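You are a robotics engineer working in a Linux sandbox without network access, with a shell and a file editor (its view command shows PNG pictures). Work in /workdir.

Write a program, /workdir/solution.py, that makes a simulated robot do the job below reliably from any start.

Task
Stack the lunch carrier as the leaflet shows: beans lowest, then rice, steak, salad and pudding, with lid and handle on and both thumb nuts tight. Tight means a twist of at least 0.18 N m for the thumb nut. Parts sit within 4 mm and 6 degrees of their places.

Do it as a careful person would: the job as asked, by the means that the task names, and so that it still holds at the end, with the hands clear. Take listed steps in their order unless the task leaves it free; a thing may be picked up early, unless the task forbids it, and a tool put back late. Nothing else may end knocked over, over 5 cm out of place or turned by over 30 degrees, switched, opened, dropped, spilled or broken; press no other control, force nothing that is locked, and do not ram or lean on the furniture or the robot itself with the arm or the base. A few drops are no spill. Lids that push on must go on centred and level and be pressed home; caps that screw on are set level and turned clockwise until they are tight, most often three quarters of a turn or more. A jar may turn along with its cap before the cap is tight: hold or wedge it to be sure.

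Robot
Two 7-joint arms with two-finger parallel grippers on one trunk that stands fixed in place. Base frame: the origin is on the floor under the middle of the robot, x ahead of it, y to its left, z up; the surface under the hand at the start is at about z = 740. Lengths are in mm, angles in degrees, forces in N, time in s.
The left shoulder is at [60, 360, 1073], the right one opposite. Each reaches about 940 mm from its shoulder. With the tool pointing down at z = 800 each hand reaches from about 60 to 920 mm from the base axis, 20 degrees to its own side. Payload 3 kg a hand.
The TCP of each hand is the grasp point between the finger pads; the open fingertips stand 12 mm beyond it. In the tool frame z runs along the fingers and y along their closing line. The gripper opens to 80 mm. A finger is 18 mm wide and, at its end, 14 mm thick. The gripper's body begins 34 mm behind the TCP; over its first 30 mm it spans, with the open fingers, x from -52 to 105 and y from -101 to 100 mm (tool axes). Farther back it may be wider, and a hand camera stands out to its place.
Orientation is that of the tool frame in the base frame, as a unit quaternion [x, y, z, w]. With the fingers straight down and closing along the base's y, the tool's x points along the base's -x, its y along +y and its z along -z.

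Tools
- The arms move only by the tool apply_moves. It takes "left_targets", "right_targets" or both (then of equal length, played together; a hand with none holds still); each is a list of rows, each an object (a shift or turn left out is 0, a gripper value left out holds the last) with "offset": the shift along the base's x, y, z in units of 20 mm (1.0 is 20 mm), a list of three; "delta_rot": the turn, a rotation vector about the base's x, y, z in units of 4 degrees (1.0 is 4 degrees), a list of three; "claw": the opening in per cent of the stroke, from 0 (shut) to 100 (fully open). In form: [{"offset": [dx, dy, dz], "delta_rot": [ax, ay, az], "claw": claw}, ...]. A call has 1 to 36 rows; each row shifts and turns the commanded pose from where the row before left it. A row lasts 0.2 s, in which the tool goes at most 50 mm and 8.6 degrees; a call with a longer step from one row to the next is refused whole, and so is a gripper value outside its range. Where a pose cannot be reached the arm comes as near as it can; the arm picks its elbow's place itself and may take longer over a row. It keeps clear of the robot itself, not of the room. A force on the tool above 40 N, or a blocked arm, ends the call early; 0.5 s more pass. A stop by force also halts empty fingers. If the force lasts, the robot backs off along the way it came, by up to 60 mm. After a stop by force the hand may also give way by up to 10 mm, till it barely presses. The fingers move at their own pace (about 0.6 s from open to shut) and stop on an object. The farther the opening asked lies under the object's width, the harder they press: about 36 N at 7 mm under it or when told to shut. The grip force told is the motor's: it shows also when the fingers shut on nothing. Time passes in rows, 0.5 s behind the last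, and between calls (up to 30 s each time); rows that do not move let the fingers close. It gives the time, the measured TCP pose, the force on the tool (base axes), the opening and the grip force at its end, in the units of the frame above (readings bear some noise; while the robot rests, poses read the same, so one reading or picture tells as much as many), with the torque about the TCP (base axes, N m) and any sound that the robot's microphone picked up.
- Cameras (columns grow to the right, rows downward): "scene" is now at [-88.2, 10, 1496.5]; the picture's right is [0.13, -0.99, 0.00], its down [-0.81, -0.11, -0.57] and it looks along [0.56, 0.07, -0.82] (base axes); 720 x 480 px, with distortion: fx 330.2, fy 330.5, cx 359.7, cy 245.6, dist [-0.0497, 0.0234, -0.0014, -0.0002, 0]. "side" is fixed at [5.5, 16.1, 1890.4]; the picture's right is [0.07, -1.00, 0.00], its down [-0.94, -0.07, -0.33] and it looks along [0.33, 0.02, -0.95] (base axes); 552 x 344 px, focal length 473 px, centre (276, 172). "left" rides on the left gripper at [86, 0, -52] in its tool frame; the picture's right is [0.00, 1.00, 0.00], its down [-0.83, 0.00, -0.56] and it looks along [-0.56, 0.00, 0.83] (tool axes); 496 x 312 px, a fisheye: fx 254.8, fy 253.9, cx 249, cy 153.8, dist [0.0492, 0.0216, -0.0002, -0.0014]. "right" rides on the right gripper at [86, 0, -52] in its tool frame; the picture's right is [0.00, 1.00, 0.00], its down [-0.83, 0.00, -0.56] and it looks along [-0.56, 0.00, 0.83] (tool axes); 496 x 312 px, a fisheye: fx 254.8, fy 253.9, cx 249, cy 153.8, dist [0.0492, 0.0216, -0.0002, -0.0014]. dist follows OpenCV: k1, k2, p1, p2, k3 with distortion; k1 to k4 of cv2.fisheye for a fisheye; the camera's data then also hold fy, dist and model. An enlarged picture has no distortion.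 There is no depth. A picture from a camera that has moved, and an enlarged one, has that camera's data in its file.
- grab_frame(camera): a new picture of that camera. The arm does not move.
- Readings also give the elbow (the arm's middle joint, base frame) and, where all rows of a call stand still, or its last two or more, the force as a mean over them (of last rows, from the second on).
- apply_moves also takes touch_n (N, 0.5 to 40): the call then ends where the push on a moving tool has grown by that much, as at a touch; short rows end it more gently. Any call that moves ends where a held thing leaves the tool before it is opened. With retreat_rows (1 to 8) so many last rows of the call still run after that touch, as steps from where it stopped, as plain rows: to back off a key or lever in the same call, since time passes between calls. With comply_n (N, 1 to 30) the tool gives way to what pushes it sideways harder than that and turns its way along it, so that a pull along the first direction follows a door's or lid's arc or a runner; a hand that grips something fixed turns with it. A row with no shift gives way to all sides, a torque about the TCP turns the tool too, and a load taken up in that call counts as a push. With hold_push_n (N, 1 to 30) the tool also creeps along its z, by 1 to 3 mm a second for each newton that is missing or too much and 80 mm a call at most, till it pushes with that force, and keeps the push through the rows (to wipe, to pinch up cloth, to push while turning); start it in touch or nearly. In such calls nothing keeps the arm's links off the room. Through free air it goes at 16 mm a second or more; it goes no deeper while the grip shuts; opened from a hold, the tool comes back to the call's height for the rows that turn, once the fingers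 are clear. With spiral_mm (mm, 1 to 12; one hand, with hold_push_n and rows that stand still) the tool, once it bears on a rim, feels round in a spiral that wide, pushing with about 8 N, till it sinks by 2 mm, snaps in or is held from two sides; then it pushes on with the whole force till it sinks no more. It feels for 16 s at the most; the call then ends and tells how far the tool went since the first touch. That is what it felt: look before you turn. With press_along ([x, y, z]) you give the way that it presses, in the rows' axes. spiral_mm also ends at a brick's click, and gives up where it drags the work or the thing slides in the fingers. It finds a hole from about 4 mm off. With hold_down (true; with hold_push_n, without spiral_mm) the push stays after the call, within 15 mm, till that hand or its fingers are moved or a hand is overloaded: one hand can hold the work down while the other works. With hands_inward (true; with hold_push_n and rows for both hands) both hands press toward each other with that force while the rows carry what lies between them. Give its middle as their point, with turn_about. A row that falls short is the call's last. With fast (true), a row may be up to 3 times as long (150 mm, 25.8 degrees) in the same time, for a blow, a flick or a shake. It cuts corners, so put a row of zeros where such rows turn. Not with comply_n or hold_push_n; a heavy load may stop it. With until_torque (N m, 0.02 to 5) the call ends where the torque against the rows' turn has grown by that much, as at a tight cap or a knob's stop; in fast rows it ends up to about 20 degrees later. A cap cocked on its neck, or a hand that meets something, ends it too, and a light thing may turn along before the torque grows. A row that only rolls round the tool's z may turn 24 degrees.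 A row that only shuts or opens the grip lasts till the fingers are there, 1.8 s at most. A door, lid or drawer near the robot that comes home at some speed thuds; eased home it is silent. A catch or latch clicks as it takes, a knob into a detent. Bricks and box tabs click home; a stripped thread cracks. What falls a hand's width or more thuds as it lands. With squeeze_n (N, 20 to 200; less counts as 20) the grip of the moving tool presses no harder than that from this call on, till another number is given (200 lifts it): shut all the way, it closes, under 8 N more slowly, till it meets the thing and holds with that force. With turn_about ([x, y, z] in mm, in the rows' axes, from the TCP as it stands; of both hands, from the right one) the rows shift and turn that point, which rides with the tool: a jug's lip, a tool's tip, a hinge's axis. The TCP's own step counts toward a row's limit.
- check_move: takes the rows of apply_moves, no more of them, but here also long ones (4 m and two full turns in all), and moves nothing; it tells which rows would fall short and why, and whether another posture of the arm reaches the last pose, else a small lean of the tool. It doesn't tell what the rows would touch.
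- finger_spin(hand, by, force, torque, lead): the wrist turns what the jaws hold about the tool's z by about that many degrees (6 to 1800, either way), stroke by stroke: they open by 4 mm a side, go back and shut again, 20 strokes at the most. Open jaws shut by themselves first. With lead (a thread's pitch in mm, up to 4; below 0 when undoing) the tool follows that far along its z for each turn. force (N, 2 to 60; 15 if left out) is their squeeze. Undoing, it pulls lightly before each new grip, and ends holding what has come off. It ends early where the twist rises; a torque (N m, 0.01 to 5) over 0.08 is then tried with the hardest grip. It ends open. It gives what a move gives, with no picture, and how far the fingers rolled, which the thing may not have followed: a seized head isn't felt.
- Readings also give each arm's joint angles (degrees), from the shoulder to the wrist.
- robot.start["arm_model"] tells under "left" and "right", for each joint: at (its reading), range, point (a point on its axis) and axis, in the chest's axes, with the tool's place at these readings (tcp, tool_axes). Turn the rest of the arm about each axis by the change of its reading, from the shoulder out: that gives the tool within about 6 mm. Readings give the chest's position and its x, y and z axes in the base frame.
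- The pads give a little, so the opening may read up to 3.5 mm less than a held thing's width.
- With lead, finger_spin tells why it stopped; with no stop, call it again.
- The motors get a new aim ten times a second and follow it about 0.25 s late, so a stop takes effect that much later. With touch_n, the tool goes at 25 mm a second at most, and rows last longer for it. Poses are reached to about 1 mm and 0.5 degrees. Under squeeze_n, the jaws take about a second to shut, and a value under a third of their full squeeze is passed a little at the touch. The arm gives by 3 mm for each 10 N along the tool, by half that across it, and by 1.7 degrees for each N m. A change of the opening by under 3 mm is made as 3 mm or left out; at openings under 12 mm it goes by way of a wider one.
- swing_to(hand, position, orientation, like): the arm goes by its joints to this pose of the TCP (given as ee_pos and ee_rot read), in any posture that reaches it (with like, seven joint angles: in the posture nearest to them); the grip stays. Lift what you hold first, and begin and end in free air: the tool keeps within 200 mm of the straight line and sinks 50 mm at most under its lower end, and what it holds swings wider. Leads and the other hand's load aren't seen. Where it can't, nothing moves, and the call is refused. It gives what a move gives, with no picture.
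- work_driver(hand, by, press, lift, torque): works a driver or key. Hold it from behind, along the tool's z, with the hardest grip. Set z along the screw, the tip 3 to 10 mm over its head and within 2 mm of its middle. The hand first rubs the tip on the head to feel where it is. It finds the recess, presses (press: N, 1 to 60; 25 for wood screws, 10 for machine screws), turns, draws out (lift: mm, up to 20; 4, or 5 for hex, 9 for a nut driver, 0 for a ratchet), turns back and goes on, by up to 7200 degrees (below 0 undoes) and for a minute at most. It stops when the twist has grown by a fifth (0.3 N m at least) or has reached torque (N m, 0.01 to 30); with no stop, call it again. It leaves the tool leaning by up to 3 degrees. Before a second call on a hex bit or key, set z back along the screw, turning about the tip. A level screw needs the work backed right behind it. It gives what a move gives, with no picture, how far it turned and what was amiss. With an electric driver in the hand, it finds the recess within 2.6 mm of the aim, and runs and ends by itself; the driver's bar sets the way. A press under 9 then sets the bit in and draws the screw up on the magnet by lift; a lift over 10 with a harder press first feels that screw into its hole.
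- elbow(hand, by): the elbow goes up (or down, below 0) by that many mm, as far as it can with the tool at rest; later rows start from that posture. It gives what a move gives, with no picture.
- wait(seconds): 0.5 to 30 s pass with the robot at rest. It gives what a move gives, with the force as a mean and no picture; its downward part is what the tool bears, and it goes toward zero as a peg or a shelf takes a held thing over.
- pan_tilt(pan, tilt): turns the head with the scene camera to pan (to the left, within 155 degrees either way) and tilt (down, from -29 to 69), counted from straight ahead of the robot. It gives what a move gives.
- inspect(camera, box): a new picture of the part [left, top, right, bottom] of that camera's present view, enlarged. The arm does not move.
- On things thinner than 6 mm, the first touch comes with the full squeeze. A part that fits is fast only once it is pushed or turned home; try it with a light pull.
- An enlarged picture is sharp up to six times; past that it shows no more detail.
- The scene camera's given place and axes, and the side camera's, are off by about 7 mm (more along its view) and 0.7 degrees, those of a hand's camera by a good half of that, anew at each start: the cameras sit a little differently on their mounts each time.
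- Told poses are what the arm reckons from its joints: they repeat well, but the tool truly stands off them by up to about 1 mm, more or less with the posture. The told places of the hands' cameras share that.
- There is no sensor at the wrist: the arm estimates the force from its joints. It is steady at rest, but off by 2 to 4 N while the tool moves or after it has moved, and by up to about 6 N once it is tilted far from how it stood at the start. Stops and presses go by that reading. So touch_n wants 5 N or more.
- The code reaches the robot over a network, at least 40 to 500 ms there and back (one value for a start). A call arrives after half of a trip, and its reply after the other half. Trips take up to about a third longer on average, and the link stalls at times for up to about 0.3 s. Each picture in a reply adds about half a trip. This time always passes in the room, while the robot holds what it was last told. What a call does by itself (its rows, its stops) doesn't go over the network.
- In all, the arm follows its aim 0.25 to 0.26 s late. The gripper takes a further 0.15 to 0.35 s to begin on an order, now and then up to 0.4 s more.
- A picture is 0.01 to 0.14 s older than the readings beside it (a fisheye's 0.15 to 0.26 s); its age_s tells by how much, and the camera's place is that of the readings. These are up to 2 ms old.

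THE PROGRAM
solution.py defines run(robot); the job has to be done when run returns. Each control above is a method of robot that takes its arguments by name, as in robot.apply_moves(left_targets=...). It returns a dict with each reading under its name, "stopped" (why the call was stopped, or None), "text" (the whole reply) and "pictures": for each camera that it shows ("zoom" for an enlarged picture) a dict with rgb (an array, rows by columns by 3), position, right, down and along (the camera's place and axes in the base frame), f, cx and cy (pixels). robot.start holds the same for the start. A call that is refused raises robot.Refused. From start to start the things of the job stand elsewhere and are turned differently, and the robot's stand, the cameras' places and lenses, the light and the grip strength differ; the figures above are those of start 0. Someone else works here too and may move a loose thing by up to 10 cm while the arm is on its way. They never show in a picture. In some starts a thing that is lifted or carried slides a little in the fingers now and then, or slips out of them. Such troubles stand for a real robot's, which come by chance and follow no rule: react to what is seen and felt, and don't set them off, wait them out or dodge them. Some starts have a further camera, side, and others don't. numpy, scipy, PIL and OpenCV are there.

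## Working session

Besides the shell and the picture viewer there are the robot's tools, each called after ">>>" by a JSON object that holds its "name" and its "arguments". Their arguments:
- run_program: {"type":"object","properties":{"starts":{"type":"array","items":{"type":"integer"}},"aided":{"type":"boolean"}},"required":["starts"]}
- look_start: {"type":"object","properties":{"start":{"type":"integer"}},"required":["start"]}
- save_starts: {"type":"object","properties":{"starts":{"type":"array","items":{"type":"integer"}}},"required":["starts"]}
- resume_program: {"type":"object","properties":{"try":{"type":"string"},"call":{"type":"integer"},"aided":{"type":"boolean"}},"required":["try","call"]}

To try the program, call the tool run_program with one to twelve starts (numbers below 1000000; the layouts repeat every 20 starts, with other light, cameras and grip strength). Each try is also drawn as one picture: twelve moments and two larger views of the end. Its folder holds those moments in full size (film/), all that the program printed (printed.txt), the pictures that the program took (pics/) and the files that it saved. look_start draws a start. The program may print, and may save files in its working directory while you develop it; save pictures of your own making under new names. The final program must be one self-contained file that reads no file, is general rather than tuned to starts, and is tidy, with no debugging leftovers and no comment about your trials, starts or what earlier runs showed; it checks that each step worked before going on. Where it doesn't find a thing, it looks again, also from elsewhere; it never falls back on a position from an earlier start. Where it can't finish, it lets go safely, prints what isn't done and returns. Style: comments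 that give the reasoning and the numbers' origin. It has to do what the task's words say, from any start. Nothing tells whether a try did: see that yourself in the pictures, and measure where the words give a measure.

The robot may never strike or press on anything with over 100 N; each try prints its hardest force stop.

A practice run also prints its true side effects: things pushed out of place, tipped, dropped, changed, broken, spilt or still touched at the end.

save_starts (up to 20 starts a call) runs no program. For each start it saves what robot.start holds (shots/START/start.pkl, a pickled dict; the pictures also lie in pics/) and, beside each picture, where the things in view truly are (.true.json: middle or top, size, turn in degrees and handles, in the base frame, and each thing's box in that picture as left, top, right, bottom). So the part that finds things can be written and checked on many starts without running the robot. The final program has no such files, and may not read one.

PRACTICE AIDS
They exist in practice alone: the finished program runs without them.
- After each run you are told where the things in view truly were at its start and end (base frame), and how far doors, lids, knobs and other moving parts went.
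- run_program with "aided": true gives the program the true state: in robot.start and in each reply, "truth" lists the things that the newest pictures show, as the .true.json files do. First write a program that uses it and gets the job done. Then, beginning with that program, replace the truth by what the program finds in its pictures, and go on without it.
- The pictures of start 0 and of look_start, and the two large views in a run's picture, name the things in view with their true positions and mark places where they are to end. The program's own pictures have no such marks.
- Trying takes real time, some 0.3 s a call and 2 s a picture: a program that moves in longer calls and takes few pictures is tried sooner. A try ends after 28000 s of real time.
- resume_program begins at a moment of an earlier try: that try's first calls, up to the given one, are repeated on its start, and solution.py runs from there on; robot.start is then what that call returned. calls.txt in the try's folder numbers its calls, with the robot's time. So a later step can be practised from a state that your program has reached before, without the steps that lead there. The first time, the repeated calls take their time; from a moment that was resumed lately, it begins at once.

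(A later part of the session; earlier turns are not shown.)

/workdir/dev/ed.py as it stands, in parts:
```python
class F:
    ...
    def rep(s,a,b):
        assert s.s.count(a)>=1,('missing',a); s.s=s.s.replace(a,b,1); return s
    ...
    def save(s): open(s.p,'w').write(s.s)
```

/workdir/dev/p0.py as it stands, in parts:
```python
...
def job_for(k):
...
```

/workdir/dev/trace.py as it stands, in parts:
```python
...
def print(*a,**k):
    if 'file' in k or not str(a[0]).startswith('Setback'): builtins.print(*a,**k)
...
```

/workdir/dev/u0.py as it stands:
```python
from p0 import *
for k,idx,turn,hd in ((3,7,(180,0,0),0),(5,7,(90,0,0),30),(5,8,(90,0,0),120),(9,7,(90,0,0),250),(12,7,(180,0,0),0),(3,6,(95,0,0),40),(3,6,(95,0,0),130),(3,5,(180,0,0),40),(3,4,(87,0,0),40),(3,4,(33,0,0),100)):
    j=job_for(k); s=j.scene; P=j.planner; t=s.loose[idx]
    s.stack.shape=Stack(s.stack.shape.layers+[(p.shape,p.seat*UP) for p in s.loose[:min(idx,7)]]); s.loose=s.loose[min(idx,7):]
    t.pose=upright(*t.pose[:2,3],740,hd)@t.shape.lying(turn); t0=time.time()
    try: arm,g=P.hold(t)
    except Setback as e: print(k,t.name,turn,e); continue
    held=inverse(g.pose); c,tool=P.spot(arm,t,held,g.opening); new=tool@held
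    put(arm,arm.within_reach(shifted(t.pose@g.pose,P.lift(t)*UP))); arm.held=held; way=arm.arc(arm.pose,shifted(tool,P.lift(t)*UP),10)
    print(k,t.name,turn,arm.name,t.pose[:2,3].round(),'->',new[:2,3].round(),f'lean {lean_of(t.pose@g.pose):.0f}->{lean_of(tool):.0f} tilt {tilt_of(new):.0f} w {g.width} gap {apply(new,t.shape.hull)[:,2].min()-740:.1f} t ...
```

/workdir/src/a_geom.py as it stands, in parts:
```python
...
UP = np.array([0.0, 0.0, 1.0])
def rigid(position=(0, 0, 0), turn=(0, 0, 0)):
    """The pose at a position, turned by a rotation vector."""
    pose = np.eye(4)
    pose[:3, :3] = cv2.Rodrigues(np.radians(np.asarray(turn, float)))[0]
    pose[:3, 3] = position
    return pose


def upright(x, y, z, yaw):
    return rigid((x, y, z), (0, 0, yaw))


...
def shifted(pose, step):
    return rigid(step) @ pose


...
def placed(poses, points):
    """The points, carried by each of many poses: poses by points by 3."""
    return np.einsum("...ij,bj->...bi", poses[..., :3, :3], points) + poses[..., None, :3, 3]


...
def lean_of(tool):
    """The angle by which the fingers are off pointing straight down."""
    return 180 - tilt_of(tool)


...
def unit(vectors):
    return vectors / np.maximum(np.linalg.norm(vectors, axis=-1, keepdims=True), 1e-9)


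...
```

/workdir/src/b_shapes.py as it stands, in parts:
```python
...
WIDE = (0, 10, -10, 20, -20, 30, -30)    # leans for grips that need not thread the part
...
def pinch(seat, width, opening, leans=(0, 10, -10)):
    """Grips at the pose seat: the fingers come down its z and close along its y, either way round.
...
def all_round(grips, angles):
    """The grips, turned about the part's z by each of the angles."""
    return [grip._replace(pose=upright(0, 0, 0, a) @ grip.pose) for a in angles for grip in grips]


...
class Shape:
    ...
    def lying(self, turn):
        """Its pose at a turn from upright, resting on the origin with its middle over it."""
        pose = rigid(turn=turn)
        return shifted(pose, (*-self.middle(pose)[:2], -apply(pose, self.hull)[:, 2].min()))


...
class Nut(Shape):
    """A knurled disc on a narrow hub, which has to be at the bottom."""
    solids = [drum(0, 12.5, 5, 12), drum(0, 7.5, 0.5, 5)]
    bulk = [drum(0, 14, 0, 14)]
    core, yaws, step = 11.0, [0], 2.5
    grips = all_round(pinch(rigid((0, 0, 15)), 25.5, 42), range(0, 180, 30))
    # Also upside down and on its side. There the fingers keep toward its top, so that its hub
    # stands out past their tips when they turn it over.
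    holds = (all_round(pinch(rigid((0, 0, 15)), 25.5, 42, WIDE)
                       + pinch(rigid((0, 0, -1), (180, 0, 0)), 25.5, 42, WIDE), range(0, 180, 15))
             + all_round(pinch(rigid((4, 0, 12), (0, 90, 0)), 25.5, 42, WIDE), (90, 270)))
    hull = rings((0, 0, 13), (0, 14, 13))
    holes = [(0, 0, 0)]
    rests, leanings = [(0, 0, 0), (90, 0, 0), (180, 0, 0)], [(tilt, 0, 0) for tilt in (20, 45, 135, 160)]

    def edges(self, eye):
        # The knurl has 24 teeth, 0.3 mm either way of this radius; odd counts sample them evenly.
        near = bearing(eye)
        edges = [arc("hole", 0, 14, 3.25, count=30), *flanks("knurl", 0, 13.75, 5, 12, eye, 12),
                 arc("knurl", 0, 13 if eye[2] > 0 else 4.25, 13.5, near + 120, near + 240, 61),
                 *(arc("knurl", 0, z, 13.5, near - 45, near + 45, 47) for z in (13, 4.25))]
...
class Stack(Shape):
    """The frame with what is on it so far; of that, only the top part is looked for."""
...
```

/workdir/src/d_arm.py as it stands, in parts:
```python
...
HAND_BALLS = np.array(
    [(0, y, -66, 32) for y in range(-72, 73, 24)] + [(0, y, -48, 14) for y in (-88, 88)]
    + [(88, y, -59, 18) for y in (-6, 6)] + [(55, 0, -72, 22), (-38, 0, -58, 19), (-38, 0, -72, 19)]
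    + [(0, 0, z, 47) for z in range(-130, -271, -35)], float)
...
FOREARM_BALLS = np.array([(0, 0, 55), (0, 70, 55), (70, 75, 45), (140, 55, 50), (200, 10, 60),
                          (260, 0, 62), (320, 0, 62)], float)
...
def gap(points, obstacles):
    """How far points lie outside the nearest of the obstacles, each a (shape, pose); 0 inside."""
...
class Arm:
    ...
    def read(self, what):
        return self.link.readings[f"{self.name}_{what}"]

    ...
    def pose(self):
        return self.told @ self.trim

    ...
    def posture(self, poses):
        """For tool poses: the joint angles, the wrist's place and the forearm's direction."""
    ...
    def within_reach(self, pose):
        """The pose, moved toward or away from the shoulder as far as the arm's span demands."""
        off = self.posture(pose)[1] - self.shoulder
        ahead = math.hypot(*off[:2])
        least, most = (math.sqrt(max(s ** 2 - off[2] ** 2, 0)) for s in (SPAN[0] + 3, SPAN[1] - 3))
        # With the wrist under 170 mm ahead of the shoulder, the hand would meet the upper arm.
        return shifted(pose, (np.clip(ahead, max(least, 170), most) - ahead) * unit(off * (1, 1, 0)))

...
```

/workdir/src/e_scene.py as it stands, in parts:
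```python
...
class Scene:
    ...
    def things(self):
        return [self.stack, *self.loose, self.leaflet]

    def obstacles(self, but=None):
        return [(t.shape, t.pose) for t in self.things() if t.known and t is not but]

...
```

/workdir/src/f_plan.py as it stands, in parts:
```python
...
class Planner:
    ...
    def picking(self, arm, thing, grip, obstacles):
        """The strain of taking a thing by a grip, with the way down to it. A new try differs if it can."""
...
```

```bash
cd /workdir && sed -n 260,500p src/g_job.py; cat dev/trace.py dev/x_drop.py dev/p0.py dev/sum.sh dev/ed.py
```

```text
        trace("round", arm, thing=nut, fit=fit)
        if fit.share() < 0.45:
            raise Setback(f"the {nut.name} can't be made out on its rod")
        nut.pose = upright(*fit.pose[:3, 3], 0)
        if arm.glide(self.over_nut(nut, 15, -SWEEP), 5, TOUCH):
            raise Setback(f"the fingers don't get round the {nut.name}")

    def grip_nut(self, nut):
        """With open fingers, roll back to the start of a stroke; then centre on the nut and shut.

        Off centre, each stroke would drag the carrier. Views from both ends of the roll fix the
        nut's place, and its height too.
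        """
        arm = nut.plan.arm
        views = [arm.look(arm.outline(nut.shape, nut.pose), 4)]
        # Clockwise from above is a positive roll of a tool that points down.
        back = wrap(yaw_of(arm.pose) - yaw_of(self.over_nut(nut, 0))) - SWEEP
        arm.rows(arm.roll(back, 23) + [{}])
        views.append(arm.look(arm.outline(nut.shape, nut.pose), 4))
        fit = Fit(nut.shape, views, scan(nut.shape, views, [nut.pose], 1.0, 4)[0][1], (3, 3, 2, 0.3, 0.3, 0), ROUGH)
        trace("nut", arm, thing=nut, fit=fit, over=fit.pose[2, 3] - self.scene.table - nut.seat,
              off=(inverse(arm.pose) @ fit.pose)[:2, 3])
        if fit.share() < 0.45:
            raise Setback(f"the {nut.name} is not between the fingers")
        nut.pose = upright(*fit.pose[:3, 3], 0)
        arm.glide(self.over_nut(nut, 15, SWEEP))
        arm.claw(0)

    def run_down(self, nut):
        """Turn a nut down to about half a turn short of its seat.

        Tightened alone, it would tip lid and handle and lift their other end off the thread.
        """
        arm, heights, turns = nut.plan.arm, [], [nut.turns]
        self.go_over(nut)
        self.go_round(nut)
        while nut.turns < THREAD - 0.7 and len(heights) < 9:
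            self.grip_nut(nut)
            heights.append(nut.pose[2, 3])
            before = yaw_of(arm.pose)
            stopped = arm.rows(arm.roll(2 * SWEEP, 8), True, until_torque=0.45)
            nut.turns += wrap(before - yaw_of(arm.pose)) / 360
            turns.append(nut.turns)
            trace("stroke", arm, turns=nut.turns, stopped=stopped)
            arm.claw(36)
        # With a pitch of 1 mm it must have sunk by as many millimetres as it was given turns.
        given, sunk = turns[-2] - turns[0], heights[0] - heights[-1]
        if sunk < given - 1.2 or nut.turns < turns[0] + 0.1:
            nut.turns = turns[0] + max(sunk, 0)
            raise Setback(f"the {nut.name} doesn't run down its thread")

    def turned_along(self, arm, nut):
        """By how many degrees the carrier has turned clockwise about a nut."""
        stack = self.scene.stack
        view = arm.look(arm.outline(stack.shape, stack.pose), 15)
        poses = [turned(nut.pose, -a) @ inverse(nut.pose) @ stack.pose for a in np.arange(-3, 18, 1.5)]
        score, pose = scan(stack.shape, [view], poses, 1.0, 3)[0]
        trace("along", arm, score=score, turn=wrap(yaw_of(stack.pose) - yaw_of(pose)))
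        return wrap(yaw_of(stack.pose) - yaw_of(pose))

    def tighten(self, nut):
        """Turn a nut until it stalls at a twist surely over TIGHT. Returns how far the fingers turned.

        The twist is read from the joints: each reading scatters by 0.07 N m about an offset.
        So the offset is taken in free air, and the nut is turned in steps of 10 degrees until
        the mean of the last few readings is over the mark by three times its own scatter.
        The nut has stalled if it forces the jaws apart, or takes the carrier along.
        """
        arm, twists = nut.plan.arm, []

        def step():
            arm.rows(arm.roll(10, 5) + [{}, {}], True, until_torque=0.6)
            return arm.read("wrist_torque")[2]

        def is_strong():
            counts = np.arange(1, len(twists) + 1)
            return np.any(np.cumsum(twists[::-1]) / counts > TIGHT + 0.01 + 0.2 / np.sqrt(counts))

        self.go_over(nut)
        arm.glide(self.over_nut(nut, 65, SWEEP))
        idle = [step() for _ in range(12)]
        offset = np.mean(idle)
        trace("idle", arm, idle=idle)
        self.go_round(nut)
        for _ in range(10):
            self.grip_nut(nut)
            widths = [arm.read("grip_width")]
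            for _ in range(round(SWEEP / 5)):
                twists.append(step() - offset)
                widths.append(arm.read("grip_width"))
                trace("twist", arm, twist=twists[-1], offset=offset)
                along = self.turned_along(arm, nut) if twists[-1] > 0.1 else 0
                tight = is_strong() and (along > 2 or widths[-1] > min(widths) + 0.6)
                # From about 0.3 N m on the carrier turns along, and it tips if that goes on.
                if tight or along > 4:
                    break
            arm.claw(36)
            if tight or along > 4:
                self.go_over(nut)
                if tight:
                    return 10 * len(twists)
                self.go_round(nut)
        raise Setback(f"the {nut.name} doesn't get tight")

    def tighten_both(self):
        """Tighten the nuts by turns, until one is found to be tight still."""
        for count, nut in enumerate(3 * self.nuts[::-1]):
            if self.tighten(nut) <= 70 and count > 0:
                return
        raise Setback("the thumb nuts don't stay tight")

    # ---- The whole ----

    def stack_part(self, part, plan):
        scene, arm, is_nut = self.scene, plan.arm, isinstance(part.shape, Nut)
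        rest = shifted(plan.goal, THREAD * is_nut * UP)
        self.measure_rods(part, plan)
        self.pick(arm, part, plan.grip)
        try:
            self.thread(arm, plan.goal)
            self.lower(arm, rest)
        except Slip:
            # From right over the rods it may have run down them to its place.
            if apart(part.pose, scene.stack.pose @ rest) > 10:
                raise
        self.release(arm)
        if not self.is_seated(arm, part, rest):
            raise Setback(f"the {part.name} is not in its place")
        part.plan = plan
        if is_nut:
            scene.free_rods.remove(round(plan.goal[0, 3]))
            self.nuts.append(part)
        scene.stack.shape = Stack(scene.stack.shape.layers + [(part.shape, plan.goal[:3, 3])])
        scene.loose.remove(part)
        trace("checkpoint", None, job=self)

    def prepare(self):
        """Find the things, and then, on the frame, the errors of all three cameras."""
        scene = self.scene
        scene.survey()
        surveyed = scene.stack.pose
        if surveyed is None:
            scene.search(scene.stack)
        for arm in scene.arms[::-1]:
            try:
                scene.calibrate(arm)
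            except Setback:
                scene.stack.known = False
                scene.search(scene.stack)
                scene.calibrate(arm)
        if surveyed is not None and apart(scene.stack.pose, surveyed) < 25:
            scene.bias = (scene.stack.pose - surveyed)[:3, 3] * (1, 1, 0)
        for thing in [*scene.loose, scene.leaflet]:
            if thing.known:
                thing.pose = raised(shifted(thing.pose, scene.bias), scene.table)
        self.prepared = True
        trace("checkpoint", None, job=self)

    def next_step(self):
        """Do what is most urgent as things stand."""
        scene = self.scene
        holding = [arm for arm in scene.arms if arm.held is not None]
        missing = [thing for thing in (scene.stack, *scene.loose) if not thing.known
                   and (thing.pose is not None or thing in scene.loose[:1])]
        if holding:
            holding[0].rise(scene.table + HIGH)
            self.set_down(holding[0])
        elif not self.prepared:
            self.prepare()
        elif missing:
            scene.search(missing[0])
        elif not self.cleared:
            thing = self.planner.misplaced() if self.failures < 2 else None
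            self.cleared = thing is None
            if thing is not None:
                self.move_aside(thing)
        elif self.nuts and self.nuts[-1].turns < THREAD - 0.7:
            self.run_down(self.nuts[-1])
            trace("checkpoint", None, job=self)
        elif not scene.loose:
            self.tighten_both()
            self.done = True
        else:
            part, plan = scene.loose[0], self.planner.plan(scene.loose[0])
            trace("plan", plan.arm, part=part, plan=plan)
            if plan is NO_PLAN:
                self.move_aside(part)
            else:
                self.stack_part(part, plan)

    def clear_hands(self):
        """Set down what is still held, if need be on whatever lies under it, and park the arms."""
        scene = self.scene
        for arm in scene.by_turns():
            if arm.held is not None:
                with contextlib.suppress(Setback):
                    arm.rise(scene.table + HIGH)
                    self.set_down(arm)
            with contextlib.suppress(Setback):
                if arm.held is not None:
                    arm.glide(raised(arm.pose, scene.table), 5, TOUCH, bend=True)
                    self.release(arm)
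                scene.park(arm)

    def run(self):
        loose = self.scene.loose
        # The job takes 14 steps, and each part that slips up to six more.
        for _ in range(80):
            left = len(loose)
            try:
                self.next_step()
            except Setback as setback:
                print("Setback:", setback)
                trace("setback " + str(setback), None, job=self, slip=isinstance(setback, Slip))
                # A slip is mere chance, and a thorough search isn't worth many repeats.
                self.failures += {Slip: 0.25, Lost: 2.5}.get(type(setback), 1)
            if len(loose) < left:
                self.failures = 0
            if self.done or self.failures >= 5:
                break
        self.clear_hands()
        undone = [f"the {part.name} is not on" for part in loose] + ["the thumb nuts are not tight"]
        print("Done." if self.done else "Not done: " + "; ".join(undone))


def run(robot):
    Job(robot).run()


# ---- development only ----
import pickle, time, traceback
TRUTH={}; NPIC=[0]; CALLS=[0]; NOW=[0]; LOGF=[]
def log(*a):
    if not LOGF: LOGF.append(open('trace.txt','w'))
    print(*a,file=LOGF[0],flush=True)
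_call=Link.call
def _c(self,control,**a):
    r=_call(self,control,**a); CALLS[0]+=1; NOW[0]=r.get('t',NOW[0])
    if r.get('truth'):
        TRUTH['now']=r['truth']
    x=[l for l in r['text'].split('\n') if l.startswith('heard') or 'short' in l or 'leant' in l or 'reach' in l]
    if x or (r.get('stopped') and 'touch_n' not in a and 'until_torque' not in a): log('   !',CALLS[0],f't{NOW[0]:.1f}',control,(r.get('stopped') or '')[:70],[l[:150] for l in x])
    return r
Link.call=_c
_fit=Fit.__init__
def _f(self,shape,views,guess,sigma,reaches,screens=(),pivot=None):
    _fit(self,shape,views,guess,sigma,reaches,screens,pivot); self.args=(shape,views,guess,sigma,reaches,screens)
Fit.__init__=_f
def R(v,n=1): return np.round(np.asarray(v,float),n).tolist()
def pack(v): return dict(rgb=cv2.imencode('.png',v.rgb.astype(np.uint8))[1],told=v.told,pose=v.pose,tool=v.tool,opening=v.opening,f=v.f,centre=v.centre)
def keyof(name): return {'frame':'carrier frame','lid':'carrier lid','handle':'carrying handle'}.get(name,'thumb nut' if 'nut' in name else name)
def err(name,pose):
    T=[t for t in TRUTH.get('now',[]) if t['name']==keyof(name)]
    if not T or pose is None: return ''
    t=min(T,key=lambda t:np.linalg.norm(np.array(t['centre'])-pose[:3,3]))
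    c=apply(pose,(0,0,t['size'][2]/2))
    return f"err {R(c-t['centre'])} {round(wrap(yaw_of(pose)-t['yaw'],180),1) if 'nut' not in name else ''} tilt {tilt_of(pose):.1f}/{t['tilt']}"
def shape_rec(sh):
    if isinstance(sh,Stack): return ('Stack',[(shape_rec(a),b) for a,b in sh.layers])
    return (type(sh).__name__,{a:b for a,b in vars(sh).items() if a in('places','low','food','wall')})
def trace(what,arm,**k):
    head=f"{CALLS[0]} t{NOW[0]:.1f} {what} {arm.name[0] if arm else ''}"; rec=dict(what=what,call=CALLS[0])
    if 'fit' in k:
        f=k.pop('fit'); t=k.pop('thing'); sh,views,*rest=f.args
        rec.update(name=t.name,shape=shape_rec(sh),views=[pack(v) for v in views],guess=rest[0],pose=f.pose,truth=TRUTH.get('now'),share=f.share())
        head+=f" {t.name} share {f.share():.2f} hole {f.share('hole','tip'):.2f} {err(t.name,f.pose) if what!='rod' else ''}"
    if what=='calibrated':
        rec.update(views=[pack(p.view) for p in k.pop('probes')[:3]],x=k['x'],truth=TRUTH.get('now'))
    if what=='examined':
        t=k.pop('part'); b=k.pop('best'); V=k.pop('views'); rec.update(name=t.name,shape=shape_rec(t.shape),views=[pack(v) for v in V],truth=TRUTH.get('now'),place=k['place'])
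        head+=f" {t.name} views {len(V)}"
        if b: rec['pose']=b.pose; head+=f" share {b.share():.2f} e {b.evidence():.0f} {err(t.name,b.pose)}"
    if what=='held': rec['before']=k.pop('before')
    if what=='rods': head+=' '+err('frame',k.pop('pose'))
    if what=='plan':
        p=k.pop('plan'); head+=f" {k.pop('part').name} strain {p.strain:.2f}"+(f" lean {lean_of(p.grip.pose):.0f}" if p.arm else '')
    if what=='hold':
        t=k.pop('part'); g=k.pop('grip'); head+=f" {t.name}"+(f" lean {lean_of(t.pose@g.pose):.0f} width {g.width}" if g else '')
    if what.startswith('setback'):
        j=k.pop('job')
        if k.pop('slip') and TRUTH:
            a=j.scene.working; p=a.load[0]
            j.scene.link.call('wait',seconds=2); j.scene.link.call('grab_frame',camera='scene')
            head+=f" at {R(p.pose[:3,3],0)} stack {R(j.scene.stack.pose[:2,3],0)} LANDED "+str([(t['centre'],t['tilt'],t['yaw']) for t in TRUTH['now'] if t['name']==keyof(p.name)])
    if what=='checkpoint':
        j=k.pop('job'); pickle.dump(state_of(j),open(f'state{CALLS[0]}.pkl','wb'))
    if what=='surveyed':
        head+=' unknown '+str([t.name for t in k.pop('scene').things() if not t.known])
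    if what in('stroke','twist','lowered','touch'): head+=f" F {arm.read('force')} T {arm.read('wrist_torque')[2]} w {arm.read('grip_width')} g {arm.read('grip_force')} z {arm.pose[2,3]:.1f} yaw {yaw_of(arm.pose):.0f}"
    if what in('along','nut') and TRUTH:
        f=[t for t in TRUTH['now'] if t['name']=='carrier frame']; h=[t for t in TRUTH['now'] if t['name']=='carrying handle']
        if f and h: head+=f" | frame {f[0]['yaw']} tilt {f[0]['tilt']} handle {h[0]['tilt']} nuts {[(wrap(t['yaw']-f[0]['yaw']),t['foot_top_z'][0]) for t in TRUTH['now'] if t['name']=='thumb nut' and t['centre'][2]>900]}"
    log(head,' '.join(f'{a} {b if isinstance(b,str) else R(b,2)}' for a,b in k.items()))
    if 'views' in rec:
        NPIC[0]+=1; pickle.dump(rec,open(f'rec{NPIC[0]:03d}.pkl','wb'))
STATE=None
def state_of(job):
    j=job.scene; names={id(p.shape):p.name for p in ALLPARTS}
    return dict(call=CALLS[0],table=j.table,bias=j.bias,free=j.free_rods,working=j.working.name if j.working else None,ground=j.ground,
        unknown=[t.name for t in j.things() if not t.known],poses={t.name:t.pose for t in j.things()},layers=[(names[id(a)],b) for a,b in j.stack.shape.layers[1:]],
        nuts=[(n.name,n.plan.arm.name,tuple(n.plan.grip),n.plan.goal,n.pose,n.turns) for n in job.nuts],cleared=job.cleared,
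        mounts=[a.mount for a in j.arms],readings={k:v for k,v in j.link.readings.items() if k not in('pictures','text','truth')},
        fisheye={a.name:{k:(v if k!='rgb' else v.shape) for k,v in a.fisheye.items()} for a in j.arms})
ALLPARTS=[]
_parts=parts
def parts():
    ALLPARTS[:]=_parts(); return list(ALLPARTS)
def restore(job):
    S=STATE; j=job.scene; by={t.name:t for t in j.things()}
    j.table,j.bias,j.free_rods=S['table'],S['bias'],S['free']
    j.working=next((a for a in j.arms if a.name==S['working']),None)
    for n,p in S['poses'].items(): by[n].pose=p; by[n].known=p is not None and n not in S.get('unknown',[])
    j.ground=S.get('ground',np.float32([(300,-500),(300,500),(750,500),(750,-500)]))
    j.stack.shape=Stack(j.stack.shape.layers+[(by[n].shape,b) for n,b in S['layers']])
    j.loose=[p for p in j.loose if p.name in S['poses']]
    for n,a,g,goal,pose,turns in S.get('nuts',[]):
        t=by[n]; t.plan,t.pose,t.turns=Plan(0,j.arms[a=='right'],Grip(*g),goal),pose,turns; job.nuts.append(t)
    job.cleared=S.get('cleared',True); job.prepared=True
    for a,m in zip(j.arms,S['mounts']): a.mount=m
    CALLS[0]=S['call']
class Resumed:
    def __init__(s,robot):
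        s.r=robot; s.start=dict(STATE['readings']); s.start.update(robot.start)
        s.start['pictures']={n:dict(f,rgb=np.zeros(f['rgb'],np.uint8)) for n,f in STATE['fisheye'].items()}
    def __getattr__(s,k): return getattr(s.r,k)
_run=run
import builtins
def print(*a,**k):
    if 'file' in k or not str(a[0]).startswith('Setback'): builtins.print(*a,**k)
def run(robot):
    if STATE: robot=Resumed(robot); Job.prepare=restore
    try: _run(robot)
    except Exception as e:
        log(traceback.format_exc()); builtins.print('CRASH',repr(e)[:150])
def tilted(arm,x,y,z,lean,roll=0):
    out=unit(np.array([x,y,0.])-arm.shoulder*(1,1,0)); h=math.degrees(math.atan2(out[1],out[0]))
    return rigid((x,y,z),np.cross(UP,out)*lean)@pointing_down(0,0,0,h+180+roll)
def truth_of(job,name,near):
    job.scene.link.call('grab_frame',camera='scene')
    T=[t for t in TRUTH['now'] if t['name']==keyof(name)]
    return min(T,key=lambda t:np.linalg.norm(np.array(t['centre'])-near)) if T else None
def drop(job,part,z,lean,roll=0):
    s=job.scene; arm,grip=job.planner.hold(part); job.pick(arm,part,grip)
    tool=job.planner.spot(arm,part,arm.held,grip.opening)[1]; x,y=(tool@arm.held)[:2,3]
    arm.rise(s.table+HIGH); arm.swing(tilted(arm,x,y,s.table+HIGH,0,roll))
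    p=tilted(arm,x,y,s.table+HIGH,lean,roll); arm.swing(p)
    if np.isfinite(arm.strain(raised(p,s.table+z)[None],s.tall_things())[0]): arm.glide(raised(arm.pose,s.table+z))
    job.release(arm); arm.claw(80); part.known=False; s.link.call('wait',seconds=2)
    arm.rise(s.table+HIGH); arm.swing(tilted(arm,x,y,s.table+HIGH,0,roll))
    return np.array([x,y,750])
import sys,pickle,time,glob; sys.path.insert(0,'/workdir')
for f in sorted(glob.glob('/workdir/src/*.py')): exec(open(f).read())
def trace(*a,**k): pass
from lay import layout
class Rb: pass
def job_for(k):
    r=Rb(); r.start=pickle.load(open(f'shots/{k}/start.pkl','rb')); j=Job(r); L=layout(k); s=j.scene
    for t in s.things():
        key={'frame':'carrier frame','lid':'carrier lid','handle':'carrying handle','leaflet':'carrier leaflet'}.get(t.name,'thumb nut' if 'nut' in t.name else t.name)
        u=next((u for u in L if u['name']==key),None)
        if u is None: continue
        L.remove(u); t.pose=upright(*u['centre'][:2],740,u['yaw']); t.known=True
        if t.name=='leaflet': t.pose=t.pose@upright(0,-96.5,0,90)
    s.ground=np.float32([p[:2,3] for _,p in s.obstacles(s.leaflet)])
    return j
def put(arm,pose):
    arm.link.readings[arm.name+'_ee_pos']=pose[:3,3]; arm.link.readings[arm.name+'_ee_rot']=Rotation.from_matrix(pose[:3,:3]).as_quat()
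def move(j,t,out):
    P=j.planner; t0=time.time()
    try: arm,g=P.hold(t)
    except Setback as e: out.append('[NO MOVE]'); return False
    c,tool=P.spot(arm,t,inverse(g.pose),g.opening); new=tool@inverse(g.pose)
    out.append(f"[move {t.name[:5]} {arm.name[0]} lean{lean_of(t.pose@g.pose):.0f} {t.pose[:2,3].round()}->{new[:2,3].round()} {yaw_of(t.pose):.0f}->{yaw_of(new):.0f} tilt {tilt_of(new):.0f} c{c:.1f} {time.time()-t0:.0f}s]"); t.pose=upright(*new[:2,3],740,yaw_of(new)); return True
if __name__=='__main__':
  for k in [int(a) for a in sys.argv[1:]] or range(20):
    j=job_for(k); s=j.scene; P=j.planner; out=[]; t0=time.time()
    for _ in range(5):
        t=P.misplaced()
        if t is None or not move(j,t,out): break
    out.append(f'{time.time()-t0:.0f}s')
    for part in list(s.loose):
        p=P.plan(part)
        if p.arm is None and move(j,part,out): p=P.plan(part)
        o=f"{part.name[:3]} {p.arm.name[0] if p.arm else '-'}{p.strain:.1f}"
        if p.arm:
            a=p.arm; put(a,a.within_reach(shifted(part.pose@p.grip.pose,60*UP))); a.held=inverse(p.grip.pose)
            tg=s.stack.pose@raised(p.goal,TIP+22)@p.grip.pose; f=P.foot(a,part,tg); f2=a.pose if f is None else f
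            o+=f"/{'h' if f is None else ''}{apart(f2,tg):.0f}/{P.exposure(a,part,f2[None])[0]:.1f}"
        out.append(o); s.loose.remove(part); s.working=p.arm
        if 'nut' in part.name and p.arm: s.free_rods.remove(round(p.goal[0,3]))
        s.stack.shape=Stack(s.stack.shape.layers+[(part.shape,p.goal[:3,3] if p.arm else part.seat*UP)])
    print(f'{k:2d}',*out,round(time.time()-t0,1),flush=True)
#!/bin/sh
# summary of the newest run (or run number $1)
cd /workdir; n=${1:-$(ls runs | sort | tail -1 | cut -c1-3)}
for d in runs/${n}_*; do echo "== $d $(tail -1 $d/printed.txt | cut -c1-80)"; grep -E "setback|hold |spot |examined|Error|File|unknown \['|found|search|  ! " $d/trace.txt | grep -v "left the tool" | cut -c1-${W:-210}; done
class F:
    def __init__(s,p): s.p='/workdir/'+p; s.s=open(s.p).read()
    def rep(s,a,b):
        assert s.s.count(a)>=1,('missing',a); s.s=s.s.replace(a,b,1); return s
    def span(s,a,z,b):
        i=s.s.index(a); j=s.s.index(z,i) if z else len(s.s); s.s=s.s[:i]+b+s.s[j:]; return s
    def save(s): open(s.p,'w').write(s.s)
```

```bash
cd /workdir && cat > dev/u1.py <<'EOF'
from p0 import *
k,idx,turn,hd=5,7,(90,0,0),30
j=job_for(k); s=j.scene; P=j.planner; t=s.loose[idx]
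s.stack.shape=Stack(s.stack.shape.layers+[(p.shape,p.seat*UP) for p in s.loose[:min(idx,7)]]); s.loose=s.loose[min(idx,7):]
t.pose=upright(*t.pose[:2,3],740,hd)@t.shape.lying(turn)
print(t.pose.round(2))
for arm in s.arms:
  for g in t.shape.holds:
    tool=t.pose@g.pose
    if lean_of(tool)<60:
        print(arm.name,round(lean_of(tool)),tool[:3,3].round(),P.picking(arm,t,g,s.obstacles(t)))
EOF
cd dev && python3 - <<'EOF'
import os; os.chdir('/workdir'); import sys; sys.path.insert(0,'dev')
exec(open('dev/u1.py').read())
EOF
```

```text
[[ 8.7000e-01 -0.0000e+00  5.0000e-01  2.6750e+02]
 [ 5.0000e-01  0.0000e+00 -8.7000e-01 -2.1594e+02]
 [ 0.0000e+00  1.0000e+00  0.0000e+00  7.5300e+02]
 [ 0.0000e+00  0.0000e+00  0.0000e+00  1.0000e+00]]
left 60 [ 276. -231.  753.] inf
left 60 [ 276. -231.  753.] inf
left 0 [ 274. -226.  757.] inf
left 10 [ 274. -226.  758.] inf
left 10 [ 274. -226.  758.] inf
left 20 [ 274. -226.  759.] inf
left 20 [ 274. -226.  759.] inf
left 30 [ 274. -226.  760.] inf
left 30 [ 274. -226.  760.] inf
left 0 [ 274. -226.  757.] inf
left 10 [ 274. -226.  758.] inf
left 10 [ 274. -226.  758.] inf
left 20 [ 274. -226.  759.] inf
left 20 [ 274. -226.  759.] inf
left 30 [ 274. -226.  760.] inf
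left 30 [ 274. -226.  760.] inf
right 60 [ 276. -231.  753.] inf
right 60 [ 276. -231.  753.] inf
right 0 [ 274. -226.  757.] inf
right 10 [ 274. -226.  758.] inf
right 10 [ 274. -226.  758.] inf
right 20 [ 274. -226.  759.] inf
right 20 [ 274. -226.  759.] inf
right 30 [ 274. -226.  760.] inf
right 30 [ 274. -226.  760.] inf
right 0 [ 274. -226.  757.] inf
right 10 [ 274. -226.  758.] inf
right 10 [ 274. -226.  758.] inf
right 20 [ 274. -226.  759.] inf
right 20 [ 274. -226.  759.] inf
right 30 [ 274. -226.  760.] inf
right 30 [ 274. -226.  760.] inf
```

```bash
cd /workdir && cat >> dev/u1.py <<'EOF'
print([(x.name,x.pose[:2,3].round()) for x in s.things()])
def why(arm,poses,obstacles,opening=None):
    joints, wrist, forearm = arm.posture(poses)
    span = np.linalg.norm(wrist - arm.shoulder, axis=-1)
    slack = np.minimum(joints - arm.ranges[:, 0], arm.ranges[:, 1] - joints)
    balls=HAND_BALLS
    inward = -arm.side * unit(np.cross(UP, (wrist - arm.shoulder)))
    centres = np.concatenate([placed(poses, balls[:, :3]), wrist[:, None]- FOREARM_BALLS[:, :1] * forearm[:, None]+ FOREARM_BALLS[:, 1:2] * inward[:, None]], 1)
    room = gap(centres, obstacles) - np.append(balls[:, 3], FOREARM_BALLS[:, 2])
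    across = np.linalg.norm(centres[:, :len(balls), :2] - arm.shoulder[:2] * (1, -1), axis=-1) - balls[:, 3]
    return dict(span=span.round(),slack=slack.min(-1).round(),j=slack.argmin(-1),room=room[:,:len(balls)].min(1).round(),fore=room[:,len(balls):].min(1).round(),across=across.min(1).round())
for arm in s.arms:
  for g in t.shape.holds:
    tool=t.pose@g.pose
    if lean_of(tool)<21:
        near = tool @ rigid((0, 0, -45))
        way = [tool] + [arm.within_reach(shifted(near, z * UP)) for z in (0, 55, 125)]
        print(arm.name,round(lean_of(tool)),why(arm,np.array(way),s.obstacles(t)))
EOF
python3 - <<'EOF' | tail -22
import os; os.chdir('/workdir'); import sys; sys.path.insert(0,'dev')
exec(open('dev/u1.py').read())
EOF
cat dev/lay.py
```

```text
right 30 [ 274. -226.  760.] inf
[('frame', array([323., 114.])), ('first thumb nut', array([ 268., -216.])), ('second thumb nut', array([301., -42.])), ('leaflet', array([678., 491.]))]
left 0 {'span': array([547., 540., 536., 539.]), 'slack': array([57., 63., 63., 64.]), 'j': array([1, 1, 3, 3]), 'room': array([109., 136., 178., 181.]), 'fore': array([137., 143., 164., 201.]), 'across': array([148., 148., 148., 148.])}
left 10 {'span': array([581., 583., 580., 585.]), 'slack': array([54., 58., 64., 70.]), 'j': array([1, 1, 1, 1]), 'room': array([122., 153., 194., 198.]), 'fore': array([153., 176., 202., 239.]), 'across': array([148., 148., 148., 148.])}
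left 10 {'span': array([517., 501., 495., 496.]), 'slack': array([48., 51., 54., 54.]), 'j': array([5, 5, 3, 3]), 'room': array([ 98., 120., 161., 167.]), 'fore': array([112., 110., 128., 165.]), 'across': array([149., 150., 150., 150.])}
left 20 {'span': array([618., 628., 626., 631.]), 'slack': array([49., 52., 57., 62.]), 'j': array([1, 1, 1, 1]), 'room': array([136., 171., 208., 217.]), 'fore': array([158., 179., 207., 245.]), 'across': array([148., 150., 150., 150.])}
left 20 {'span': array([494., 469., 459., 457.]), 'slack': array([32., 35., 41., 45.]), 'j': array([5, 5, 5, 3]), 'room': array([ 91., 105., 144., 158.]), 'fore': array([ 92.,  84.,  96., 130.]), 'across': array([150., 154., 154., 154.])}
left 0 {'span': array([547., 540., 536., 539.]), 'slack': array([39., 39., 39., 39.]), 'j': array([6, 6, 6, 6]), 'room': array([123., 147., 186., 213.]), 'fore': array([137., 143., 164., 201.]), 'across': array([148., 148., 148., 148.])}
left 10 {'span': array([517., 501., 495., 496.]), 'slack': array([39., 40., 40., 40.]), 'j': array([6, 6, 6, 6]), 'room': array([113., 133., 175., 195.]), 'fore': array([112., 110., 128., 165.]), 'across': array([149., 150., 150., 150.])}
left 10 {'span': array([581., 583., 580., 585.]), 'slack': array([38., 38., 38., 38.]), 'j': array([6, 6, 6, 6]), 'room': array([133., 162., 198., 232.]), 'fore': array([153., 176., 202., 239.]), 'across': array([148., 148., 148., 148.])}
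left 20 {'span': array([494., 469., 459., 457.]), 'slack': array([32., 35., 40., 40.]), 'j': array([5, 5, 6, 6]), 'room': array([103., 118., 162., 177.]), 'fore': array([ 92.,  84.,  96., 130.]), 'across': array([150., 154., 154., 154.])}
left 20 {'span': array([618., 628., 626., 631.]), 'slack': array([37., 37., 37., 37.]), 'j': array([6, 6, 6, 6]), 'room': array([142., 175., 208., 249.]), 'fore': array([158., 179., 207., 245.]), 'across': array([148., 150., 150., 150.])}
right 0 {'span': array([197., 245., 245., 245.]), 'slack': array([-3.,  6.,  6.,  6.]), 'j': array([3, 3, 3, 3]), 'room': array([109., 101., 134., 139.]), 'fore': array([229., 177., 190., 229.]), 'across': array([518., 507., 506., 507.])}
right 10 {'span': array([198., 245., 245., 245.]), 'slack': array([-3.,  6.,  6.,  6.]), 'j': array([3, 3, 3, 3]), 'room': array([122., 129., 166., 172.]), 'fore': array([235., 202., 215., 251.]), 'across': array([530., 538., 539., 539.])}
right 10 {'span': array([200., 245., 245., 245.]), 'slack': array([-2.,  6.,  6.,  6.]), 'j': array([3, 3, 3, 3]), 'room': array([ 98.,  81., 110., 115.]), 'fore': array([223., 165., 176., 217.]), 'across': array([510., 479., 477., 479.])}
right 20 {'span': array([205., 245., 245., 245.]), 'slack': array([-1.,  6.,  6.,  6.]), 'j': array([3, 3, 3, 3]), 'room': array([136., 157., 199., 206.]), 'fore': array([240., 233., 245., 277.]), 'across': array([543., 569., 571., 569.])}
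right 20 {'span': array([208., 245., 245., 245.]), 'slack': array([-1.,  6.,  6.,  6.]), 'j': array([3, 3, 3, 3]), 'room': array([ 91.,  68., 101., 107.]), 'fore': array([218., 166., 175., 215.]), 'across': array([486., 444., 440., 443.])}
right 0 {'span': array([197., 245., 245., 245.]), 'slack': array([-3.,  6.,  6.,  6.]), 'j': array([3, 3, 3, 3]), 'room': array([123., 127., 169., 186.]), 'fore': array([229., 177., 190., 229.]), 'across': array([568., 556., 555., 556.])}
right 10 {'span': array([200., 245., 245., 245.]), 'slack': array([-2.,  6.,  6.,  6.]), 'j': array([3, 3, 3, 3]), 'room': array([113., 107., 151., 161.]), 'fore': array([223., 165., 176., 217.]), 'across': array([531., 501., 498., 501.])}
right 10 {'span': array([198., 245., 245., 245.]), 'slack': array([-3.,  6.,  6.,  6.]), 'j': array([3, 3, 3, 3]), 'room': array([133., 153., 192., 217.]), 'fore': array([235., 202., 215., 251.]), 'across': array([578., 587., 588., 587.])}
right 20 {'span': array([208., 245., 245., 245.]), 'slack': array([-1.,  6.,  6.,  6.]), 'j': array([3, 3, 3, 3]), 'room': array([103.,  96., 122., 146.]), 'fore': array([218., 166., 175., 215.]), 'across': array([486., 444., 440., 443.])}
right 20 {'span': array([205., 245., 245., 245.]), 'slack': array([-1.,  6.,  6.,  6.]), 'j': array([3, 3, 3, 3]), 'room': array([142., 177., 214., 247.]), 'fore': array([240., 233., 245., 277.]), 'across': array([589., 615., 617., 615.])}
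import json,glob,numpy as np,cv2,math
def layout(k):
    out={}
    for f in sorted(glob.glob(f'/workdir/shots/{k}/pics/*.true.json')):
        for t in json.load(open(f))['things']:
            key=(t['name'],round(t['centre'][0]),round(t['centre'][1]))
            out[key]=t
    return list(out.values())
if __name__=='__main__':
    ims=[]
    for k in range(20):
        im=np.full((300,440,3),255,np.uint8); S=0.3
        P=lambda x,y:(int(220-y*S),int(300-x*S))
        for s in(1,-1):
            cv2.circle(im,P(60,s*360),4,(0,0,0),-1); cv2.circle(im,P(60,s*360),int(790*S),(200,200,200),1); cv2.circle(im,P(60,s*360),int(290*S),(200,200,255),1)
        L=layout(k)
        for t in L:
            x,y,_=t['centre']; a=math.radians(t['yaw']); u=np.array([math.cos(a),math.sin(a)]); v=np.array([-u[1],u[0]])
            col={'bean':(0,0,200),'rice':(200,0,0),'stea':(0,200,220),'sala':(0,160,0),'pudd':(150,150,255)}.get(t['name'][:4],(60,60,60))
            if 'leaflet' in t['name'] or 'handle' in t['name']:
                c=[np.array([x,y])+u*i*t['size'][0]/2+v*j*t['size'][1]/2 for i,j in((1,1),(1,-1),(-1,-1),(-1,1))]
                cv2.polylines(im,[np.array([P(*p) for p in c])],True,col,1)
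            elif 'nut' in t['name']: cv2.circle(im,P(x,y),4,(0,140,255),-1)
            else:
                cv2.circle(im,P(x,y),int(56*S),col,-1 if 'frame' in t['name'] else 2)
                for s in(1,-1): cv2.circle(im,P(*(np.array([x,y])+s*70*u)),3,col,-1)
        cv2.putText(im,f'{k} n={len(L)}',(5,15),0,.5,(0,0,0)); cv2.rectangle(im,(0,0),(439,299),(0,0,0)); ims.append(im)
    cv2.imwrite('/workdir/pics/lay.png',np.vstack([np.hstack(ims[i:i+4]) for i in range(0,20,4)]))
```

```bash
cd /workdir && python3 - <<'EOF'
import sys; sys.path.insert(0,'dev')
from ed import F
F('src/b_shapes.py').rep('''    # Also upside down and on its side. There the fingers keep toward its top, so that its hub
    # stands out past their tips when they turn it over.
''','''    # Also upside down and on its side. There the fingers keep toward its top, so that its hub
    # stands out past their tips when they turn it over. Where no hand gets round it so, they
    # take it by its faces, merely to bring it elsewhere.
''').rep('''             + all_round(pinch(rigid((4, 0, 12), (0, 90, 0)), 25.5, 42, WIDE), (90, 270)))
''','''             + all_round(pinch(rigid((4, 0, 12), (0, 90, 0)), 25.5, 42, WIDE)
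                         + pinch(rigid((4, 0, 7), (0, 90, 0)) @ rigid(turn=(0, 0, 90)), 13, 34, WIDE), (90, 270)))
''').save()
EOF
export OMP_NUM_THREADS=1; PYTHONPATH=dev timeout 500 python3 dev/u0.py; ls runs | tail -8; cat runs/024*/trace.txt | grep -i -E "drop|landed" | head -30; ls dev
```

```text
023_start24
023_start5
023_start8
024_start0
024_start16
024_start19
024_start9
025_start17
DROP first thumb nut 64 ([432.0, -205.0, 747.0], 0, 55.0)
DROP handle 82 ([342.0, -316.0, 762.0], 0, 11.0)
DROP rice pan 104 ([420.0, 136.0, 761.0], 0, 47.0)
DROP first thumb nut 69 ([360.0, 96.0, 747.0], 0, -26.0)
DROP second thumb nut 66 ([251.0, -141.0, 747.0], 180, -20.0)
DROP handle 77 ([458.0, -31.0, 762.0], 0, 137.0)
DROP pudding pan 93 ([483.0, 265.0, 765.0], 4, 29.0)
DROP salad pan 70 ([255.0, 584.0, 761.0], 0, -44.0)
DROP rice pan 100 ([504.0, 198.0, 793.0], 35, 47.0)
DROP first thumb nut 76 ([349.0, -231.0, 747.0], 0, -98.0)
DROP second thumb nut 72 ([90.0, 93.0, 147.0], 180, 45.0)
DROP handle 89 ([375.0, -3.0, 750.0], 95, -139.0)
DROP lid 71 ([318.0, -37.0, 767.0], 18, 27.0)
DROP pudding pan 83 ([474.0, 359.0, 766.0], 6, 50.0)
DROP salad pan 87 ([399.0, -75.0, 21.0], 0, 140.0)
DROP rice pan 72 ([334.0, 234.0, 783.0], 31, -81.0)
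DROP first thumb nut 60 ([603.0, -182.0, 747.0], 0, -41.0)
DROP second thumb nut 74 ([743.0, -393.0, 758.0], 0, 24.0)
DROP handle 77 ([766.0, -361.0, 10.0], 95, -165.0)
DROP pudding pan 73 ([487.0, 313.0, 782.0], 29, 109.0)
DROP salad pan 71 ([435.0, 488.0, 761.0], 0, -30.0)
DROP rice pan 74 ([508.0, -206.0, 761.0], 0, 159.0)
c1.py
c2.py
d1.py
d2.py
d3.py
d4.py
d5.py
d6.py
d7.py
d8.py
ed.py
g1.py
g2.py
g3.py
geo.py
h1.py
h2.py
h3.py
h4.py
h5.py
ik0.py
lay.py
n1.py
n2.py
p0.py
p1.py
q1.py
rv.py
s0.py
s1.py
s2.py
s3.py
strip.py
sum.sh
sv.py
t0.py
trace.py
tw.py
tw2.py
u0.py
u1.py
v1.py
x0.py
x1.py
x_d1.py
x_d2.py
x_drop.py
x_nut.pyTraceback (most recent call last):
  File "/workdir/dev/u0.py", line 1, in <module>
    from p0 import *
  File "/workdir/dev/p0.py", line 2, in <module>
    for f in sorted(glob.glob('/workdir/src/*.py')): exec(open(f).read())
                                                     ~~~~^^^^^^^^^^^^^^^^
  File "<string>", line 6, in <module>
ModuleNotFoundError: No module named 'cv2'
```

```bash
cd /workdir && export OMP_NUM_THREADS=1; timeout 560 python3 dev/u0.py; cat dev/x_d2.py
```

```text
3 first thumb nut (180, 0, 0) right [ 410. -284.] -> [ 457. -248.] lean 30->50 tilt 100 w 25.5 gap 0.0 tcp 16 c 0.7 True 51 [ 16.  41.   0. 112.   0.  77.   0.] 8s
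5 first thumb nut (90, 0, 0) left [ 268. -216.] -> [ 403. -155.] lean 0->34 tilt 56 w 13 gap 9.3 tcp 27 c 0.9 True 31 [56. 58.  0. 72.  0. 84. 90.] 3s
5 second thumb nut (90, 0, 0) right [295. -46.] -> [404. -97.] lean 10->54 tilt 46 w 25.5 gap 0.0 tcp 22 c 0.8 False 41 [ 37.  44.   0. 106.   0.  84.   0.] 5s
9 first thumb nut (90, 0, 0) left [515. -26.] -> [476.  -2.] lean 20->52 tilt 18 w 25.5 gap 0.0 tcp 17 c 0.8 True 51 [ 48.  59.   0.  76.   0.  95. -14.] 4s
12 first thumb nut (180, 0, 0) right [ 265. -206.] -> [ 305. -120.] lean 30->50 tilt 100 w 25.5 gap 0.0 tcp 16 c 0.8 False 61 [ 44.  33.   0. 127.   0.  69.   0.] 6s
3 handle (95, 0, 0) left [445.  40.] -> [406.  45.] lean 5->68 tilt 22 w 62 gap -0.0 tcp 38 c 0.1 True 41 [ 42.  57.   0.  83.   0. 108.   0.] 2s
3 handle (95, 0, 0) left [442.   9.] -> [406.  19.] lean 5->68 tilt 22 w 62 gap 0.0 tcp 38 c 0.1 True 41 [ 45.  60.   0.  77.   0. 111.   0.] 2s
3 lid (180, 0, 0) right [ 630. -420.] -> [ 328. -116.] lean 30->100 tilt 50 w 22 gap -0.0 tcp 118 c 1.4 False 81 [ 54.  58.   0.  86.   0. 137.   3.] 2s
3 pudding pan (87, 0, 0) left [499. 245.] -> [411. 247.] lean 3->58 tilt 32 w 42 gap 0.0 tcp 69 c 0.2 True 41 [ 18.  37.   0. 112.   0.  89.  90.] 3s
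3 pudding pan (33, 0, 0) left [501. 227.] -> [500. 225.] lean 21->20 tilt 0 w 4.3 gap 0.0 tcp 42 c 0.0 True 31 [ 26.  23.   0. 135.   0.  41. -19.] 6s
def _run(robot):
    job=Job(robot); s=job.scene; s.survey(); arm=s.arms[1]
    spots=grid(25,150,200,0).reshape(-1,3)+(500,-350,745); x,y,_=spots[gap(spots,s.obstacles()).argmax()]; log('spot',x,y,gap(spots,s.obstacles()).max())
    arm.claw(27)
    # side views of the right hand by the left one
    s.travel(arm,pointing_down(520,-120,1100,180)); arm.swing(pointing_down(520,-120,1100,180)); L=s.arms[0]
    L.swing(pointing_down(520,330,1150,90)); L.swing(pointing_down(520,330,1150,90)@rigid(turn=(0,-50,0))); L.rows([{}])
    v=L.look(apply(arm.pose,[(0,0,-90)]),170); pickle.dump(dict(v=pack(v),other=arm.pose),open('side.pkl','wb'))
    L.swing(pointing_down(520,330,1150,90)); s.park(L)
    for lean,roll in((45,0),(55,0),(65,0),(75,0),(25,180),(32,180),(40,180)):
        s.travel(arm,tilted(arm,x,y,1000,0,roll)); p=tilted(arm,x,y,s.table+HIGH,lean,roll); arm.swing(p); arm.glide(raised(p,830))
        arm.glide(raised(p,735),3,7); log('lean',lean,roll,'z',arm.pose[2,3]-740,'model',arm.pose[2,3]-hand_height(arm.pose),arm.link.readings['stopped'],arm.read('wrist_torque'),arm.read('force'),R(lean_of(arm.pose)))
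        arm.glide(raised(arm.pose,850)); arm.rise(s.table+HIGH); arm.swing(tilted(arm,x,y,s.table+HIGH,0,roll))
```

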